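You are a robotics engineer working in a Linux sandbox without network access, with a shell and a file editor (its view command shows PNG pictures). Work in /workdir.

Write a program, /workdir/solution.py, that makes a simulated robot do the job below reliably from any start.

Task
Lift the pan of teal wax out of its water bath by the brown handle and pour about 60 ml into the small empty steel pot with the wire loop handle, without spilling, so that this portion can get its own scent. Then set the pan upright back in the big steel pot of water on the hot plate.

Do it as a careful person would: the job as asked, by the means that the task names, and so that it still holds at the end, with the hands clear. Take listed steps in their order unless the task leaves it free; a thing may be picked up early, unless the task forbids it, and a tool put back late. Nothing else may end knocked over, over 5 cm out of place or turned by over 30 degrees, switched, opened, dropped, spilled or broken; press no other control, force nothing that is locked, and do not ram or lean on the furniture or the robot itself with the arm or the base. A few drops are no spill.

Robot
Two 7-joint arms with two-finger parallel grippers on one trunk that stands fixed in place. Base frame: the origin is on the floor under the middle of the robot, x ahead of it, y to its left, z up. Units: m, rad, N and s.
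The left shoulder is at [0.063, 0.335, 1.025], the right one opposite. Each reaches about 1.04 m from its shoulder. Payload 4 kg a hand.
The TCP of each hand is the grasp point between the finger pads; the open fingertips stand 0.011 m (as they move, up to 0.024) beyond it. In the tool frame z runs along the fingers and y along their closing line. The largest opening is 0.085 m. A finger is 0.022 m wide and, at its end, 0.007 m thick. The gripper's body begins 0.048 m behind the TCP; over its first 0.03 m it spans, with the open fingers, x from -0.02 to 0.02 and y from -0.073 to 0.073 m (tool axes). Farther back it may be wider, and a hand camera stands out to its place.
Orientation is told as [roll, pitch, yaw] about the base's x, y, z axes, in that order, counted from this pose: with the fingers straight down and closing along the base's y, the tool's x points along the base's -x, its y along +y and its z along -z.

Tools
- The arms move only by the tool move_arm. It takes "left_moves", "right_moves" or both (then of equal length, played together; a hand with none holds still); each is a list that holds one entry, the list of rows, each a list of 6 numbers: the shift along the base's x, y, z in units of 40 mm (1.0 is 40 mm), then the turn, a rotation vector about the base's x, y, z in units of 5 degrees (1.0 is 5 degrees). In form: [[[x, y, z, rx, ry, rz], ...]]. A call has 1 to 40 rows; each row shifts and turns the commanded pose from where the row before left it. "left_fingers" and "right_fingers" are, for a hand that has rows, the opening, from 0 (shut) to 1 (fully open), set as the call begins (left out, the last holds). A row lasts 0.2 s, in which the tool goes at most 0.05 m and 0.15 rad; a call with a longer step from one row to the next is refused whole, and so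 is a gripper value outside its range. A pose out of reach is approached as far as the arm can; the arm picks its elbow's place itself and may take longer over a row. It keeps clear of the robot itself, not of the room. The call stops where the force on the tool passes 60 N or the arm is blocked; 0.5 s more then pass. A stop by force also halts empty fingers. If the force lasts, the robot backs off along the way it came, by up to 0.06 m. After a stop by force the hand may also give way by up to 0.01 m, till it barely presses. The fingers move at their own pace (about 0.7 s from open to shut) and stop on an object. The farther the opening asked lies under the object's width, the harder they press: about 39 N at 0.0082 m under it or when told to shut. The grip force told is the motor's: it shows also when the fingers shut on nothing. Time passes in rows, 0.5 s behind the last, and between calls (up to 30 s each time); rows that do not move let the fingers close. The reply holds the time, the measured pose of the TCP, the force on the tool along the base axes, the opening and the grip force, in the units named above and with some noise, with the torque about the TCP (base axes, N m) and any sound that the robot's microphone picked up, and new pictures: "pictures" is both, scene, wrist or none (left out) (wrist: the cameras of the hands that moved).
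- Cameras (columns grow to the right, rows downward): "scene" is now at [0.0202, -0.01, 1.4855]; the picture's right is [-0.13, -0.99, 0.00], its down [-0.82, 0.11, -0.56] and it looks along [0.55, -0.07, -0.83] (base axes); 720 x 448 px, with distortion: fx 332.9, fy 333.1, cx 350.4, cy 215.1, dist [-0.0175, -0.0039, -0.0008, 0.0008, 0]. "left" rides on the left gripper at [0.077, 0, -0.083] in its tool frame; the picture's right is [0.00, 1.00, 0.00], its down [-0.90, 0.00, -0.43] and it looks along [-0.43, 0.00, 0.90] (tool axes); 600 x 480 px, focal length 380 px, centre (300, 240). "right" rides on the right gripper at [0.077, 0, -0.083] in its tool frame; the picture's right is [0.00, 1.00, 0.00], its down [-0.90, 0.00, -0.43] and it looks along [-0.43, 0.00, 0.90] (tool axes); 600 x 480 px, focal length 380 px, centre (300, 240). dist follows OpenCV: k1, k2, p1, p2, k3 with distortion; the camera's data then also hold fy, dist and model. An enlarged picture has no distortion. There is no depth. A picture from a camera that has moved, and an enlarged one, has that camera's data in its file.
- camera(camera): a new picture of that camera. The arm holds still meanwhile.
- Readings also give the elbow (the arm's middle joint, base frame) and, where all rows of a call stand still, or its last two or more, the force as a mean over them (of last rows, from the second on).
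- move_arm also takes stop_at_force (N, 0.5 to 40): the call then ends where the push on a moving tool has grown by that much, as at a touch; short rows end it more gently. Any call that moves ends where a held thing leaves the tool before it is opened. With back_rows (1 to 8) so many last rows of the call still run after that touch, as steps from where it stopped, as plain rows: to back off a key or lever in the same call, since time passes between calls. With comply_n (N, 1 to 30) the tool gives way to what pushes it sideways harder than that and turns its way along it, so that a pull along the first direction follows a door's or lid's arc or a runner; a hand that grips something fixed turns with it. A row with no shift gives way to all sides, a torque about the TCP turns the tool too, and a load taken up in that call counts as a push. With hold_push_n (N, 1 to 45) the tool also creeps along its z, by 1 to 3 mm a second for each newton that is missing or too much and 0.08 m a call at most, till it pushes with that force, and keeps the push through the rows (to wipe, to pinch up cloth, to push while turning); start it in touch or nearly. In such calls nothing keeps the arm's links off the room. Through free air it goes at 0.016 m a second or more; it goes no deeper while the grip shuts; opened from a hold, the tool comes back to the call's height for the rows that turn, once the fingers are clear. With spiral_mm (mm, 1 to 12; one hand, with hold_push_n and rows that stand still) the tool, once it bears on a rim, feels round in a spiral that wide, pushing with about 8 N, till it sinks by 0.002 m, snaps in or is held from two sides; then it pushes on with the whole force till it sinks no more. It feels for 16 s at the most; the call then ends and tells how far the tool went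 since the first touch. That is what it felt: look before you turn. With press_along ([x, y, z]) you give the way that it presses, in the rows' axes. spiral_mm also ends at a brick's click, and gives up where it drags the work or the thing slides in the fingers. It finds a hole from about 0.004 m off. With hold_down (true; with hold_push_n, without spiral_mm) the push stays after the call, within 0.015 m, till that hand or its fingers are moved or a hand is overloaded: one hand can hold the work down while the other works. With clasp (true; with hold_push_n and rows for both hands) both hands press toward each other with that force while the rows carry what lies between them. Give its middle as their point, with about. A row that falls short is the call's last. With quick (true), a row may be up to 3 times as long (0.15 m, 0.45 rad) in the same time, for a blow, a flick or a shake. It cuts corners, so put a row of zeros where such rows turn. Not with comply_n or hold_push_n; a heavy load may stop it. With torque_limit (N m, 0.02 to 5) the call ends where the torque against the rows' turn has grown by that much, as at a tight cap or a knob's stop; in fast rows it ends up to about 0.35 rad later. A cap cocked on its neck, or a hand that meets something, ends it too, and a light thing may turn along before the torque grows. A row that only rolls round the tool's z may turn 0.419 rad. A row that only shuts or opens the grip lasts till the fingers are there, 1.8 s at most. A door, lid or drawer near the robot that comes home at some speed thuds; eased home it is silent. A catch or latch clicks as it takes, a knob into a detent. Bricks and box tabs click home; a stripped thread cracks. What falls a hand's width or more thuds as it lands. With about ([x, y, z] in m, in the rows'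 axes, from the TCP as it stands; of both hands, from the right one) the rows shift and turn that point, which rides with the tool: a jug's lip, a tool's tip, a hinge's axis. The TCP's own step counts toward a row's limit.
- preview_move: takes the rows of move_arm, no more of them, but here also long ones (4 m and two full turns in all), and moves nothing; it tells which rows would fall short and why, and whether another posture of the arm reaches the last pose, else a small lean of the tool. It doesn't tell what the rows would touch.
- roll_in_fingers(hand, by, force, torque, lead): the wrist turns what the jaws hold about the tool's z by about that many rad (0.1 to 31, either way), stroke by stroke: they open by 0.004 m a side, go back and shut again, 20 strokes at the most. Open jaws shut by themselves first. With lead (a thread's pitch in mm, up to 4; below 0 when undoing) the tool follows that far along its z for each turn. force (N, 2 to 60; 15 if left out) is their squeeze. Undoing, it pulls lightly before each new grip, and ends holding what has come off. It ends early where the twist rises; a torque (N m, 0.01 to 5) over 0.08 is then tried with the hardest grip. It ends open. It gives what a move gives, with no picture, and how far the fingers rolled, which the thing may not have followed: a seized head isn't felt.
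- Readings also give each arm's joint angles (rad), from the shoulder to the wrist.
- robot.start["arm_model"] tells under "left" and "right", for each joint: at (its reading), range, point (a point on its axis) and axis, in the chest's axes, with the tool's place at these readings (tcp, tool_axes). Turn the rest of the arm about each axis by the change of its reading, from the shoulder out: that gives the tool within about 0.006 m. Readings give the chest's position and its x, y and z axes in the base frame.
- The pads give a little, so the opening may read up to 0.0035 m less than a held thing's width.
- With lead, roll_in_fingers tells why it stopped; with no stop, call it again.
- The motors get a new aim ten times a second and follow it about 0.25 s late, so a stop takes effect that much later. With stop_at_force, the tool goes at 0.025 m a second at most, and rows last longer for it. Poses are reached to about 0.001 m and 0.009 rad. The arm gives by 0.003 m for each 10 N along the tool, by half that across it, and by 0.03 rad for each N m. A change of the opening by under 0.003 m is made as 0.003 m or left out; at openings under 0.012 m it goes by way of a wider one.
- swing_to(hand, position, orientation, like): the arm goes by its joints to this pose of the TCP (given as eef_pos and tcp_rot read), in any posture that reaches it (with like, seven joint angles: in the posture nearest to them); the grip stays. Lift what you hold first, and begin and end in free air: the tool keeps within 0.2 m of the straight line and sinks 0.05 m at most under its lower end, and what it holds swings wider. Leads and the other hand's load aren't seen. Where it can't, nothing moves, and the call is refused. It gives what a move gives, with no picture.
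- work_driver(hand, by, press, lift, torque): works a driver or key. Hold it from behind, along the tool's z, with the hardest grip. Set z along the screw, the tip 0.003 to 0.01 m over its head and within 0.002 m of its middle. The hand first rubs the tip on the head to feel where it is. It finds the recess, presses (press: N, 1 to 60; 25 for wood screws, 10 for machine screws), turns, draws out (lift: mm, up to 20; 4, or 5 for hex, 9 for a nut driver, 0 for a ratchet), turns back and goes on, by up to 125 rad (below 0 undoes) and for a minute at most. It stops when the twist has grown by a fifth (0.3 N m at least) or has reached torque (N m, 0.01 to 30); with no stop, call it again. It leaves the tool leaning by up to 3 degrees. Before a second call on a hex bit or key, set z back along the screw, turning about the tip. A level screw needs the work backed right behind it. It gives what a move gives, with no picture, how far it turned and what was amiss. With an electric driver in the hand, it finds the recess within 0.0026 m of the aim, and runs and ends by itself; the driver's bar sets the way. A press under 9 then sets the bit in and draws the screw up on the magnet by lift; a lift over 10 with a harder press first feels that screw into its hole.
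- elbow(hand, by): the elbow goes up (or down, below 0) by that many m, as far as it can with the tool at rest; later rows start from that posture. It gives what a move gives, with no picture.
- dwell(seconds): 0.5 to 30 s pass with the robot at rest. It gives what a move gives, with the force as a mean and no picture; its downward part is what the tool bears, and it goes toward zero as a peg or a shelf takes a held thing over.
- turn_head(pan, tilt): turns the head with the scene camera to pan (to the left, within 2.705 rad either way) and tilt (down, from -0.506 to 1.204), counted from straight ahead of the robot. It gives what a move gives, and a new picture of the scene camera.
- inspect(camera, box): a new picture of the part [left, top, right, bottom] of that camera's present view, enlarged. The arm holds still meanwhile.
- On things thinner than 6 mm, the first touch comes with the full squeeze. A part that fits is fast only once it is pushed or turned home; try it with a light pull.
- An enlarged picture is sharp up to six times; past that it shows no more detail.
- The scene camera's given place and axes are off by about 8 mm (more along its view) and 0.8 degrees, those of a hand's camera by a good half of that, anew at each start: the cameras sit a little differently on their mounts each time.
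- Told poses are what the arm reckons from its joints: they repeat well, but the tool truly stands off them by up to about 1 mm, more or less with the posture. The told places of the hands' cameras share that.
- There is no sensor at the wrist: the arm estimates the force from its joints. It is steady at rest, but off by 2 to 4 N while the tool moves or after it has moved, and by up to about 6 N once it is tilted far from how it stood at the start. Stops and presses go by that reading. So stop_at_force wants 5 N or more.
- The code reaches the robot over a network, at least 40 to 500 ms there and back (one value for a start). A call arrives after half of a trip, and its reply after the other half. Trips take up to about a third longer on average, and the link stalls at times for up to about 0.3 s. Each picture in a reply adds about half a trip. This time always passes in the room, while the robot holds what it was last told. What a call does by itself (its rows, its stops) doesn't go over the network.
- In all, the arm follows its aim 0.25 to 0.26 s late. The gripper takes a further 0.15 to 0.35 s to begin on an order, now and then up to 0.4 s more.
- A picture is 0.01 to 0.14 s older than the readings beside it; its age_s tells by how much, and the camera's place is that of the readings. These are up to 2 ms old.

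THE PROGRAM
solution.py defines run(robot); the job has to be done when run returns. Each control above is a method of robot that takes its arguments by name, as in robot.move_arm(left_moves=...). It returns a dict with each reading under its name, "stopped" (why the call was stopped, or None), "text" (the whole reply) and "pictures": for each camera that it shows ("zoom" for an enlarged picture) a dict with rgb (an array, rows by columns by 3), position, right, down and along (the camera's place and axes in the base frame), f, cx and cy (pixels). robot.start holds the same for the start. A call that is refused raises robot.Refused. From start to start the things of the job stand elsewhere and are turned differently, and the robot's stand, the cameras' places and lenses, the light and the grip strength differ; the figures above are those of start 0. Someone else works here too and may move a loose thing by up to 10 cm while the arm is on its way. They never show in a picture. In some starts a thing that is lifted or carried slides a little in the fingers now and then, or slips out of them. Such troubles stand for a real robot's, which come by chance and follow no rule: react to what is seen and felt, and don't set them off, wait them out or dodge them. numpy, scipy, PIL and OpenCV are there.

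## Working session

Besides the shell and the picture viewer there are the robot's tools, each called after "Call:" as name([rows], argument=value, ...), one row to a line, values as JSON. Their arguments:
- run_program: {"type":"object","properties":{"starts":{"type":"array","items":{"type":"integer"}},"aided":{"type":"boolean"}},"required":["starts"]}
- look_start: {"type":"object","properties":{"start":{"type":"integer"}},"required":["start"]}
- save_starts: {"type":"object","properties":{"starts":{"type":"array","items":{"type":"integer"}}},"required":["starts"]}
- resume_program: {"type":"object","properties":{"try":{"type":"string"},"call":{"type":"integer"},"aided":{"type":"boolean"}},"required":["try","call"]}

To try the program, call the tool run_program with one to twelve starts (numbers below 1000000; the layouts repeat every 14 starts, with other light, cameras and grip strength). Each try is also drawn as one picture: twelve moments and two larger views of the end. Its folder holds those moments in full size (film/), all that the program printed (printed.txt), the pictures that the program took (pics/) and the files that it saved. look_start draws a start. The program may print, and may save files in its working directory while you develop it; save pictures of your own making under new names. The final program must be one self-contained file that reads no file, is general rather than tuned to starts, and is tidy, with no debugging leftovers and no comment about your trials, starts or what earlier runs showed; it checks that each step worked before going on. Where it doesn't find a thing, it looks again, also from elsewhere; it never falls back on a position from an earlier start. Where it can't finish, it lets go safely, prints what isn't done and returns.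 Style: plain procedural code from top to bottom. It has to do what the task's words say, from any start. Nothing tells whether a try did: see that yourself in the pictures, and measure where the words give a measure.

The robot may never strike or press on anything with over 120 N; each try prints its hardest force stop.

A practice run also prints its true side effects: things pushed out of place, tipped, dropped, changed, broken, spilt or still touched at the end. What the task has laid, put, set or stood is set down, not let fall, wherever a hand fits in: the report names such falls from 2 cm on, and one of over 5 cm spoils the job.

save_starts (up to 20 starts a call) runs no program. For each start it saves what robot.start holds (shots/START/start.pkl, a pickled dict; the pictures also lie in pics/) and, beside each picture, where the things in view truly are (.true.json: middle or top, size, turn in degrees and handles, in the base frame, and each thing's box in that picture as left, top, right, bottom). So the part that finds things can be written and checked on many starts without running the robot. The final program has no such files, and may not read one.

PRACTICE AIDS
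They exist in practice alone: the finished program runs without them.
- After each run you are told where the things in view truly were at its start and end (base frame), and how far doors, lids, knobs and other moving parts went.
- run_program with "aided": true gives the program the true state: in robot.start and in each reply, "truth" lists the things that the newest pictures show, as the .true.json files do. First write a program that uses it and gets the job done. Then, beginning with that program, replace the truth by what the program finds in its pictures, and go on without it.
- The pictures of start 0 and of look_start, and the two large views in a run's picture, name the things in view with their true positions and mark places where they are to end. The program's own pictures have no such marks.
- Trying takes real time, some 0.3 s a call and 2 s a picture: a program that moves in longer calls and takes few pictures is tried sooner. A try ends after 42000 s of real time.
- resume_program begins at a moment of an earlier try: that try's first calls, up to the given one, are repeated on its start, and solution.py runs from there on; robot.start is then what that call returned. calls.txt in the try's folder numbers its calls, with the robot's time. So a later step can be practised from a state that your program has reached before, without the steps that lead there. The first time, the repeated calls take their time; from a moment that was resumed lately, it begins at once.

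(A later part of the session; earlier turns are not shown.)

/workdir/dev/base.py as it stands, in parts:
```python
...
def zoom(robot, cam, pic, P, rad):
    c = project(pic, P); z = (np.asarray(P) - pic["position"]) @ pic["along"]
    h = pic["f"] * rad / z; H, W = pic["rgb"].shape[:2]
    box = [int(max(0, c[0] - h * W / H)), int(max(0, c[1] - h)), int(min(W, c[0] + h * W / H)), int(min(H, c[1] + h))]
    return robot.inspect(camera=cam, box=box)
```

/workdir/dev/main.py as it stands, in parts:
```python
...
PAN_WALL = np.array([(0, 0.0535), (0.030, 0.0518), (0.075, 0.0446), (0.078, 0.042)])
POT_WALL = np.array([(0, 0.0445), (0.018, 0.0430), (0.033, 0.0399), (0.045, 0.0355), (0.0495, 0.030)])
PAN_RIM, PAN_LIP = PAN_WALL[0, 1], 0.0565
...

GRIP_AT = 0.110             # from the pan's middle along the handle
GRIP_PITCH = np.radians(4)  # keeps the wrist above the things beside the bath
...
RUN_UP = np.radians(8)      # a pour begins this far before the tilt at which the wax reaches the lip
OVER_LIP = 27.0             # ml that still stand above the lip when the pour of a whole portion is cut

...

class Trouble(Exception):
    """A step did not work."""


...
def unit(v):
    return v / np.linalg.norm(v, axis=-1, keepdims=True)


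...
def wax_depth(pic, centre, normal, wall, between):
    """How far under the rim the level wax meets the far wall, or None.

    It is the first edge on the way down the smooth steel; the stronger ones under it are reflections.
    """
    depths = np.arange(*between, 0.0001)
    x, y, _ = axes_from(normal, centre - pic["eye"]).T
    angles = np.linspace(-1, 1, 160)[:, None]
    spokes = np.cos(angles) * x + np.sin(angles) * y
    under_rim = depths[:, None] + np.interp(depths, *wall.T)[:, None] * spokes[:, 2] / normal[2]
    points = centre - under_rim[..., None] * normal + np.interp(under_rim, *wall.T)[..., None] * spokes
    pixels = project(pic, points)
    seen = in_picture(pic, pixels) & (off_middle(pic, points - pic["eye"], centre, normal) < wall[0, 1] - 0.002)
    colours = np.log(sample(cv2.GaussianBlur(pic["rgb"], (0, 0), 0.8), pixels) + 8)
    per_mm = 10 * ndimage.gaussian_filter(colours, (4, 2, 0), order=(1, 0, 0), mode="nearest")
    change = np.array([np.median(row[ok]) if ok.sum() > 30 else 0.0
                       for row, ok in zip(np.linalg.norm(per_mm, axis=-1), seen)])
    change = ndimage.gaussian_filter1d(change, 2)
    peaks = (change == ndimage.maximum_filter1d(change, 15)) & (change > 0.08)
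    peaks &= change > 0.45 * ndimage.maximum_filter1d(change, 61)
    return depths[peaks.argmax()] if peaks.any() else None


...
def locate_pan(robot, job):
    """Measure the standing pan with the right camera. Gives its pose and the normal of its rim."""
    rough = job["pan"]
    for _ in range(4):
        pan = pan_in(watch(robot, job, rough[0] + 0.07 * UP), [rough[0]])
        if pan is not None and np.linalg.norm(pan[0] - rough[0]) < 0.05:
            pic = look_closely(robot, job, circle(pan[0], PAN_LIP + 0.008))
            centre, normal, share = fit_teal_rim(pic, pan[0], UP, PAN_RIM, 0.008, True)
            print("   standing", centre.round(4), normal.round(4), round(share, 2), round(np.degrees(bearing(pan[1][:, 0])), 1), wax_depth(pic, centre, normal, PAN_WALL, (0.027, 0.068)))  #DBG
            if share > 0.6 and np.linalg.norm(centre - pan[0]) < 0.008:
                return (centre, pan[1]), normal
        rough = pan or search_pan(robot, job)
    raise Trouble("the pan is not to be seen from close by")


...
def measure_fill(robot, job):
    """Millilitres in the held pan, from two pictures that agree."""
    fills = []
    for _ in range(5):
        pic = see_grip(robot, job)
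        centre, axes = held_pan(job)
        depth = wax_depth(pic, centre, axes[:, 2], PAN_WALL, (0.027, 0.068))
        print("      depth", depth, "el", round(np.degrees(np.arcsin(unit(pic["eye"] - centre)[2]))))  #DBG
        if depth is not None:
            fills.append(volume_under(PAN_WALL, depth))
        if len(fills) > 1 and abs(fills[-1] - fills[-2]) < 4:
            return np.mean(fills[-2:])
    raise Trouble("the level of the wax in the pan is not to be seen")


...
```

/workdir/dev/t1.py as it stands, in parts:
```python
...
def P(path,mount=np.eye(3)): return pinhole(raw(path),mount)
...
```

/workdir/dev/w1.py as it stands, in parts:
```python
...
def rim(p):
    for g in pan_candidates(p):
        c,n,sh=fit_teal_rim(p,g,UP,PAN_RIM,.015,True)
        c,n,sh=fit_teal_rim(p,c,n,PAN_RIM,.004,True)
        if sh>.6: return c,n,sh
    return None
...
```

Call:
run_program(starts=[15,21,23])

```text
start 15: the program ran to its end; ended at 112 s after 63 calls; force stops 0; side effects: none; picture: runs/015_start15/film.png
truly, at the start (base frame, m): wax pan middle [0.345, 0.041, 0.998], turned 76.0 degrees; melting pot middle [0.919, 0.019, 0.909], turned -87.0 degrees; steel pot middle [0.331, -0.028, 0.987], turned -90.0 degrees; glitter tube cap middle [0.536, -0.081, 0.951], turned -90.0 degrees; glue stick middle [0.483, -0.084, 0.925], turned -17.0 degrees; glue stick middle [0.469, -0.079, 0.923], turned -42.0 degrees; flower glass middle [0.436, 0.28, 0.913], turned -87.0 degrees; glue stick middle [0.469, -0.065, 0.927], turned -23.0 degrees; glue stick middle [0.497, -0.079, 0.927], turned -69.0 degrees; flower glass middle [0.379, 0.279, 0.913], turned -52.0 degrees; glue stick middle [0.483, -0.07, 0.925], turned -9.0 degrees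; glitter tube cap middle [0.54, -0.065, 0.951], turned -90.0 degrees; glue stick middle [0.511, -0.084, 0.926], turned -45.0 degrees; plastic stirrer middle [0.491, 0.029, 0.949], turned 13.0 degrees; glue stick middle [0.497, -0.065, 0.928], turned -83.0 degrees; glitter tube cap middle [0.534, -0.049, 0.951], turned -90.0 degrees
truly, at the end (base frame, m): wax pan middle [0.346, 0.034, 0.998], turned 76.0 degrees; melting pot middle [0.919, 0.019, 0.909], turned -87.0 degrees; water bath top [0.331, -0.028, 0.953], turned -90.0 degrees; flower glass middle [0.436, 0.28, 0.913], turned -87.0 degrees; used wick tab middle [0.574, 0.387, 0.958], turned -90.0 degrees; flower glass middle [0.509, 0.272, 0.913], turned -90.0 degrees; used wick tab middle [0.57, 0.401, 0.958], turned -90.0 degrees; used wick tab middle [0.587, 0.385, 0.958], turned -90.0 degrees; flower glass middle [0.435, 0.338, 0.913], turned -78.0 degrees; flower glass middle [0.379, 0.279, 0.913], turned -52.0 degrees; flower glass middle [0.506, 0.33, 0.913], turned -89.0 degrees; cut wick end middle [0.584, 0.401, 0.956], turned -52.0 degrees; used wick tab middle [0.572, 0.417, 0.958], turned -90.0 degrees; used wick tab middle [0.597, 0.394, 0.958], turned -90.0 degrees; flower glass middle [0.378, 0.337, 0.913], turned -46.0 degrees; fragrance bottle cap middle [0.626, 0.157, 0.964], turned -80.0 degrees
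truly, parts that move: heat dial turns from 0 (shut) to 210 (open) degrees: 0 at the start, 0 to 0 on the way, 0 at the end
   ring [0.934  0.062  0.9317] 0.73 True
   standing [ 0.3347 -0.008   1.0286] [ 0.0031 -0.0018  1.    ] 0.99 75.7 0.033799999999999955
   standing [ 0.3358 -0.0086  1.0286] [-1.e-04 -3.e-04  1.e+00] 0.99 75.7 0.03389999999999996
   bath [ 0.3343 -0.0261  1.0206] 0.74
   shut 0.0132 25.6
   grip 33.5 [ 0.2 -1.3 -4.1] [ 3.  -0.7  0.2] 0.98 [  0.2  -5.6 112.6]
   grip 35.5 [-0.2 -0.4 -2.1] [ 1.4 -0.4 -0.1] 0.99 [ 1.000e-01 -7.700e+00  1.131e+02]
   grip 38.2 [-0.2  0.8 -0.4] [ 0.1 -0.2 -0.2] 0.99 [ -0.4  -8.1 112.4]
   grip 38.2 [-0.1 -0.  -0.1] [-0.  0. -0.] 1.0 [ -0.4  -8.2 112.4]
      lifted depth 0.03359999999999996
   ring [0.922  0.066  0.9296] 0.7 True
   grip 50.7 [ 5.3 -1.7  1.5] [-0.1  0.   1.3] 0.98 [  2.3  -6.7 117.3]
      depth 0.031299999999999974 el 29
   grip 50.7 [ 0.   0.3 -0.2] [-0.   0.   0.1] 0.99 [  2.5  -7.  117.1]
      depth 0.03339999999999996 el 29
   grip 50.7 [ 0.   0.  -0.1] [0. 0. 0.] 0.99 [  2.6  -7.  117.1]
      depth 0.034299999999999956 el 29
   grip 50.7 [ 0.1  0.1 -0.1] [0.  0.  0.1] 0.98 [  2.7  -7.1 117.1]
      depth 0.03369999999999996 el 29
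   grip 50.7 [-0.  -0.1  0.1] [-0.   0.  -0.1] 0.98 [  2.6  -7.  117.1]
      depth 0.03369999999999996 el 29
   grip 56.4 [ 0.4 -1.4  0.2] [-0.  -0.1 -0.3] 1.0 [  2.1  -6.2 118.3]
   ring [0.922  0.064  0.9296] 0.63 True
   tilts [25.19 41.61] fill 315.9 amount 60.0
   grip 65.8 [-0.3 -0.2  0.1] [-0.1  0.  -0.1] 0.99 [  1.7  -6.1 118.2]
   ring [0.922  0.066  0.9296] 0.81 True
   grip 71.9 [-0.4  0.7 -0.4] [0.1 0.2 0.1] 0.99 [  1.9  -6.4 117.4]
      depth 0.04009999999999992 el 29
   grip 71.9 [-0.1  0.  -0.3] [-0.  0. -0.] 0.99 [  1.8  -6.7 117.4]
      depth 0.04039999999999992 el 29
   pot [0.9202 0.0619 0.933 ] 0.85 0.035099999999999895
   RESULT lost 52.9 shown 58.5
   bath [ 0.3348 -0.0256  1.0206] 0.72
   grip 86.5 [-0.5  5.8 -1.6] [ 0.  -0.1 -1. ] 0.98 [ -0.2  -8.2 112. ]
   bath [ 0.3353 -0.0251  1.0206] 0.7
   grip 88.6 [-0.1 -0.5  0.3] [-0.1 -0.   0. ] 0.99 [ -0.2  -7.9 112.5]
   grip 93.1 [ 0.4 -0.1 -0.4] [0.2 0.1 0.2] 0.98 [  0.2  -8.3 112.5]
   down [ 0.3  0.  -0.4] [-2.3, 2.0, -2.9]
   standing [ 0.3369 -0.0159  1.0287] [8.e-04 2.e-04 1.e+00] 0.98 75.7 0.04079999999999992
   bath [ 0.3343 -0.0261  1.0206] 0.73
Poured about 53 ml; the pan is back in its bath.

start 21: the program ran to its end; ended at 101 s after 60 calls; force stops 0; side effects: none; picture: runs/015_start21/film.png
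truly, at the start (base frame, m): wax pan middle [0.345, -0.009, 0.998], turned 76.0 degrees; melting pot middle [0.771, 0.028, 0.909], turned 123.0 degrees; steel pot middle [0.331, -0.078, 0.987], turned -90.0 degrees; flower glass middle [0.436, 0.23, 0.913], turned -87.0 degrees; flower glass middle [0.379, 0.229, 0.913], turned -52.0 degrees; plastic stirrer middle [0.491, -0.021, 0.949], turned 13.0 degrees; flower glass middle [0.509, 0.222, 0.913], turned -90.0 degrees; fragrance bottle cap middle [0.626, 0.107, 0.964], turned -80.0 degrees; paper towel middle [0.491, 0.094, 0.88], its own corners [[0.39, 0.182, 0.88], [0.395, 0.001, 0.88], [0.593, 0.006, 0.88], [0.588, 0.187, 0.88]], 100% lying open; dye bottle cap middle [0.613, 0.148, 0.932], turned -52.0 degrees; set wax cup middle [0.535, 0.041, 0.916], turned 94.0 degrees; fragrance bottle cap middle [0.638, 0.078, 0.964], turned -80.0 degrees; dye bottle cap middle [0.613, 0.169, 0.932], turned -89.0 degrees; flower glass middle [0.322, 0.228, 0.913], turned -88.0 degrees; flower glass middle [0.435, 0.288, 0.913], turned -78.0 degrees; flower glass middle [0.566, 0.225, 0.913], turned -59.0 degrees
truly, at the end (base frame, m): wax pan middle [0.347, -0.014, 0.998], turned 76.0 degrees; melting pot middle [0.771, 0.028, 0.909], turned 123.0 degrees; water bath top [0.331, -0.078, 0.953], turned -90.0 degrees; used wick tab middle [0.574, 0.337, 0.958], turned -90.0 degrees; used wick tab middle [0.57, 0.351, 0.958], turned -90.0 degrees; used wick tab middle [0.587, 0.335, 0.958], turned -90.0 degrees; chopstick middle [0.568, 0.408, 0.974], turned -28.0 degrees; used wick tab middle [0.572, 0.367, 0.958], turned -90.0 degrees; cut wick end middle [0.584, 0.351, 0.956], turned -52.0 degrees; used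 wick tab middle [0.563, 0.383, 0.958], turned -90.0 degrees; used wick tab middle [0.589, 0.358, 0.958], turned -90.0 degrees; used wick tab middle [0.597, 0.344, 0.958], turned -90.0 degrees; kidney dish middle [0.534, 0.402, 0.965], turned -90.0 degrees; cut wick end middle [0.564, 0.392, 0.957], turned -5.0 degrees; chopstick middle [0.579, 0.417, 0.975], turned -30.0 degrees; cut wick end middle [0.58, 0.375, 0.957], turned -77.0 degrees
truly, parts that move: heat dial turns from 0 (shut) to 210 (open) degrees: 0 at the start, 0 to 0 on the way, 0 at the end
   ring [0.8    0.     0.9332] 0.63 True
   standing [ 0.3277 -0.0665  1.0379] [0.0077 0.0015 1.    ] 0.98 75.8 0.027699999999999995
   standing [ 0.3304 -0.066   1.0387] [ 4.e-04 -4.e-04  1.e+00] 0.98 75.8 0.027699999999999995
   bath [ 0.3289 -0.0835  1.0307] 0.78
   shut 0.0132 25.8
   grip 31.6 [ -4.3 -14.8   2.7] [ 4.5 -1.3 -0.3] 0.98 [ -0.3   2.5 125.4]
   grip 33.4 [-0.5 -0.7 -0.9] [ 0.4 -0.2 -0.1] 0.94 [ -0.6   1.6 126.1]
   grip 35.8 [-0.2  0.   0.2] [-0.2 -0.2 -0.1] 0.99 [ -0.8   1.8 126.2]
   grip 35.8 [-0.2 -0.1 -0.4] [-0.   0.  -0.1] 0.99 [ -1.    1.4 126.3]
      lifted depth 0.027799999999999995
   ring [ 0.792  -0.018   0.9397] 0.73 True
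   grip 46.7 [-3.3 -1.9 -0.3] [-0.1 -0.  -1.6] 0.99 [ -4.6   1.1 127.2]
      depth 0.027399999999999997 el 29
   grip 46.7 [ 0.   0.1 -0.1] [0. 0. 0.] 0.98 [ -4.6   1.  127.1]
      depth 0.027399999999999997 el 29
   grip 49.7 [0.6 1.6 2.7] [ 0.  -0.3  0.5] 0.99 [ -3.3   3.1 125. ]
   ring [ 0.792  -0.017   0.9397] 0.73 True
   tilts [19.69 36.57] fill 368.7 amount 60.0
   grip 58.5 [-0.2 -0.1  0. ] [-0.1 -0.1 -0.1] 0.96 [ -3.5   3.1 125. ]
   ring [ 0.792  -0.016   0.9397] 0.77 True
   grip 64.0 [-0.1 -2.6 -2.1] [ 0.1  0.1 -0.4] 0.98 [ -4.4   1.  127.4]
      depth 0.033799999999999955 el 27
   grip 64.0 [ 0.2  0.3 -0.2] [-0.   0.   0.1] 0.99 [ -4.1   0.8 127.2]
      depth 0.033799999999999955 el 27
   pot [ 0.7916 -0.0189  0.9402] 0.91 0.03539999999999989
   RESULT lost 53.6 shown 57.1
   bath [ 0.3294 -0.084   1.0307] 0.7
   grip 76.0 [3.3 0.2 1.1] [0.  0.  1.4] 0.98 [ -0.9   1.9 126.3]
   bath [ 0.3299 -0.0835  1.0307] 0.68
   grip 77.8 [0.3 0.4 0.5] [0.1 0.  0.1] 0.99 [ -0.7   2.3 125.9]
   grip 82.2 [ 0.6 -0.1 -0.9] [0.1 0.1 0.3] 0.99 [-1.000e-01  1.400e+00  1.259e+02]
   down [-0.3  0.6  0.2] [1.1, -0.5, 2.9]
   standing [ 0.3318 -0.072   1.0386] [2.e-04 3.e-04 1.e+00] 0.99 75.8 0.03389999999999996
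   bath [ 0.3289 -0.0835  1.0307] 0.74
Poured about 54 ml; the pan is back in its bath.

start 23: the program ran to its end; ended at 97 s after 61 calls; force stops 0; side effects: none; picture: runs/015_start23/film.png
truly, at the start (base frame, m): wax pan middle [0.345, -0.008, 0.998], turned 76.0 degrees; melting pot middle [0.798, 0.301, 0.909], turned 38.0 degrees; water bath top [0.331, -0.078, 0.953], turned -90.0 degrees; steel pot middle [0.331, -0.078, 0.987], turned -90.0 degrees; flower glass middle [0.379, 0.229, 0.913], turned -52.0 degrees; hot plate middle [0.331, -0.078, 0.915], turned -90.0 degrees; flower glass middle [0.436, 0.23, 0.913], turned -87.0 degrees; flower glass middle [0.378, 0.287, 0.913], turned -46.0 degrees; flower glass middle [0.435, 0.288, 0.913], turned -78.0 degrees; glue stick middle [0.469, -0.115, 0.927], turned -23.0 degrees; flower glass middle [0.322, 0.228, 0.913], turned -88.0 degrees; glue stick middle [0.469, -0.1, 0.924], turned -3.0 degrees; glue stick middle [0.469, -0.129, 0.923], turned -42.0 degrees; glue stick middle [0.469, -0.086, 0.924], turned -57.0 degrees; glue stick middle [0.483, -0.091, 0.927], turned -56.0 degrees; glue stick middle [0.483, -0.12, 0.925], turned -9.0 degrees
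truly, at the end (base frame, m): wax pan middle [0.347, -0.016, 0.998], turned 76.0 degrees; melting pot middle [0.798, 0.301, 0.909], turned 38.0 degrees; water bath top [0.331, -0.078, 0.953], turned -90.0 degrees; used wick tab middle [0.574, 0.337, 0.958], turned -90.0 degrees; used wick tab middle [0.57, 0.351, 0.958], turned -90.0 degrees; used wick tab middle [0.587, 0.335, 0.958], turned -90.0 degrees; chopstick middle [0.568, 0.408, 0.974], turned -28.0 degrees; used wick tab middle [0.572, 0.367, 0.958], turned -90.0 degrees; cut wick end middle [0.584, 0.351, 0.956], turned -52.0 degrees; used wick tab middle [0.589, 0.358, 0.958], turned -90.0 degrees; used wick tab middle [0.597, 0.344, 0.958], turned -90.0 degrees; kidney dish middle [0.534, 0.402, 0.965], turned -90.0 degrees; chopstick middle [0.578, 0.417, 0.975], turned -30.0 degrees; used wick tab middle [0.556, 0.402, 0.958], turned -90.0 degrees; flower glass middle [0.435, 0.288, 0.913], turned -78.0 degrees; flower glass middle [0.436, 0.23, 0.913], turned -87.0 degrees
truly, parts that move: heat dial turns from 0 (shut) to 210 (open) degrees: 0 at the start, 0 to 0 on the way, 0 at the end
   ring [0.758  0.286  0.9412] 0.73 True
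   standing [ 0.3348 -0.0619  1.0282] [ 0.0016 -0.0057  1.    ] 1.0 76.8 0.035199999999999954
   standing [ 0.3352 -0.0639  1.0273] [2.e-04 3.e-04 1.e+00] 0.98 76.8 0.035399999999999945
   bath [ 0.3347 -0.0814  1.0193] 0.74
   shut 0.0136 24.7
   grip 31.5 [-1.2 -7.2 -5.2] [ 3.1 -0.6  0.1] 0.98 [  0.   -6.5 117.9]
   grip 33.1 [-0.   0.2 -2.8] [ 1.6 -0.3 -0. ] 0.99 [ -0.   -9.3 117.9]
   grip 35.4 [-0.3  0.8  0.1] [ 0.  -0.2 -0.2] 0.99 [ -0.5  -9.2 117.2]
   grip 35.4 [ 0.1  0.  -0.2] [0.  0.1 0. ] 0.99 [ -0.4  -9.4 117.1]
      lifted depth 0.03559999999999995
   ring [0.766  0.272  0.9283] 0.72 True
   grip 46.0 [-1.6 -1.8 -0.8] [-0.4 -0.1 -1.1] 1.0 [ -2.6 -10.3 117.9]
      depth 0.03499999999999995 el 30
   grip 46.0 [ 0.  -0.1 -0. ] [ 0. -0. -0.] 0.99 [ -2.7 -10.3 118. ]
      depth 0.03509999999999995 el 30
   grip 49.2 [ 1.1 -3.1  0.2] [-0.   0.2  0.1] 1.0 [ -2.9  -8.8 120.9]
   ring [0.767  0.271  0.9283] 0.64 True
   tilts [26.3 42.7] fill 304.8 amount 60.0
   grip 57.8 [ 0.1 -0.7  0.5] [-0.1 -0.  -0. ] 0.99 [ -3.   -8.  121.3]
   ring [0.766  0.272  0.9283] 0.78 True
   grip 63.4 [-1.8  2.8 -2.1] [ 0.  -0.1 -0.2] 1.0 [ -3.2 -10.1 118. ]
      depth 0.04229999999999991 el 29
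   grip 63.4 [ 0.  -0.1 -0.3] [-0.  0. -0.] 1.0 [ -3.3 -10.4 118.2]
      depth 0.04199999999999991 el 29
   pot [0.765  0.2688 0.9297] 0.91 0.035099999999999895
   RESULT lost 56.7 shown 58.5
   bath [ 0.3342 -0.0819  1.0193] 0.7
   grip 75.7 [ 3.  -0.2  1.8] [ 0.3 -0.3  1.4] 1.0 [ -0.3  -8.6 117.7]
   bath [ 0.3347 -0.0814  1.0193] 0.67
   grip 77.2 [ 0.1  0.  -0.2] [0.1 0.1 0.1] 0.99 [ -0.2  -8.8 117.7]
   grip 81.4 [ 0.1 -0.5 -0.1] [-0.1  0.1  0.1] 1.0 [  0.   -8.9 118.2]
   stopped stopped in row 3 (left hand): the force on the tool changed by as much as was asked; the commanded pose now lies on the row's line, as far along as the tool got
   down [0.9 0.1 0.3] [0.6, -0.5, -0.8]
   standing [ 0.3373 -0.0714  1.0274] [1.e-04 4.e-04 1.e+00] 0.98 77.0 0.04229999999999991
   bath [ 0.3337 -0.0824  1.0193] 0.72
Poured about 57 ml; the pan is back in its bath.
```

```bash
cd /workdir && python3 - <<'EOF'
import re
s=open('dev/main.py').read()
s='\n'.join(l.replace('print(','dbg(') if l.endswith('#DBG') else l for l in s.split('\n'))
s=s.replace('class Trouble(Exception):','def dbg(*a): print(*a, file=open("dbg.txt", "a"))  #DBG\nclass Trouble(Exception):')
s=s.replace('GRIP_AT = 0.110 ','GRIP_AT = 0.118 ').replace('OVER_LIP = 27.0 ','OVER_LIP = 31.0 ').replace('(0.0495, 0.030)','(0.0484, 0.030)')
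s=s.replace('''    It is the first edge on the way down the smooth steel; the stronger ones under it are reflections.
''','''    It is the first edge on the way down the wall; the stronger ones under it are reflections.
    An edge from teal to grey does not count: that is where a film of wax on the steel ends.
''')
a=s.index("    change = np.array([np.median(row[ok])"); b=s.index("    peaks = (change ==")
s=s[:a]+'''    greyer = per_mm[..., 0] - per_mm[..., 1:].mean(-1)
    change, greyer = (
        ndimage.gaussian_filter1d([np.median(row[ok]) if ok.sum() > 30 else 0.0 for row, ok in zip(rows, seen)], 2)
        for rows in (np.linalg.norm(per_mm, axis=-1), greyer))
    change[ndimage.maximum_filter1d(greyer - 0.5 * change, 7) > 0.02] = 0
'''+s[b:]
s=s.replace('(0.027, 0.068)','(0.017, 0.068)')
s=s.replace('''    fills = []
''','''    job["reading"] = robot.dwell(seconds=1.5)
    fills = []
''').replace('"""Millilitres in the held pan, from two pictures that agree."""','"""Millilitres in the held pan once the wax is still, from two pictures that agree."""')
open('dev/main.py','w').write(s)
EOF
cp dev/main.py solution.py && cd dev && cat > w3.py <<'EOF'
from w1 import *
for run in sys.argv[1:]:
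    out=[]
    for f in sorted(glob.glob(f'/workdir/runs/{run}/pics/*zoom.png')):
        p=P(f); r=rim(p)
        if r is None or r[1][2]<.99 or r[0][2]<1.0: continue
        c,n,sh=r; d=wax_depth(p,c,n,PAN_WALL,(.017,.068)); out.append(f"{f[-12:-9]}:{np.degrees(np.arcsin(unit(p['eye']-c)[2])):.0f}°{d and d*1000 or 0:.1f}")
    print(run,*out)
EOF
python3 w3.py 014_start0 015_start15 015_start21 015_start23
```

```text
014_start0 008:66°39.0 017:67°39.0 019:65°38.9 022:52°39.2 027:29°39.2 046:59°51.2 058:67°50.9
015_start15 008:65°33.8 011:65°33.9 019:66°33.8 021:65°35.3 023:53°33.7 024:53°33.7 030:29°31.2 031:29°33.4 032:29°34.2 033:29°33.7 034:29°33.7 048:29°40.1 049:29°40.4 058:50°40.8 061:56°41.4 064:64°40.7 074:66°40.7
015_start21 008:67°27.6 011:67°27.8 019:69°27.8 021:67°27.0 023:54°28.3 024:54°28.0 030:29°27.5 031:29°27.5 044:28°34.1 045:28°34.1 054:50°33.1 057:56°33.1 060:64°34.5 069:66°34.2
015_start23 008:66°35.2 012:65°35.2 020:66°35.1 022:65°35.7 024:53°36.1 025:53°35.6 031:29°34.8 032:29°34.7 045:28°42.1 046:28°41.8 055:50°42.7 058:56°42.4 061:63°42.1 070:66°42.2
```

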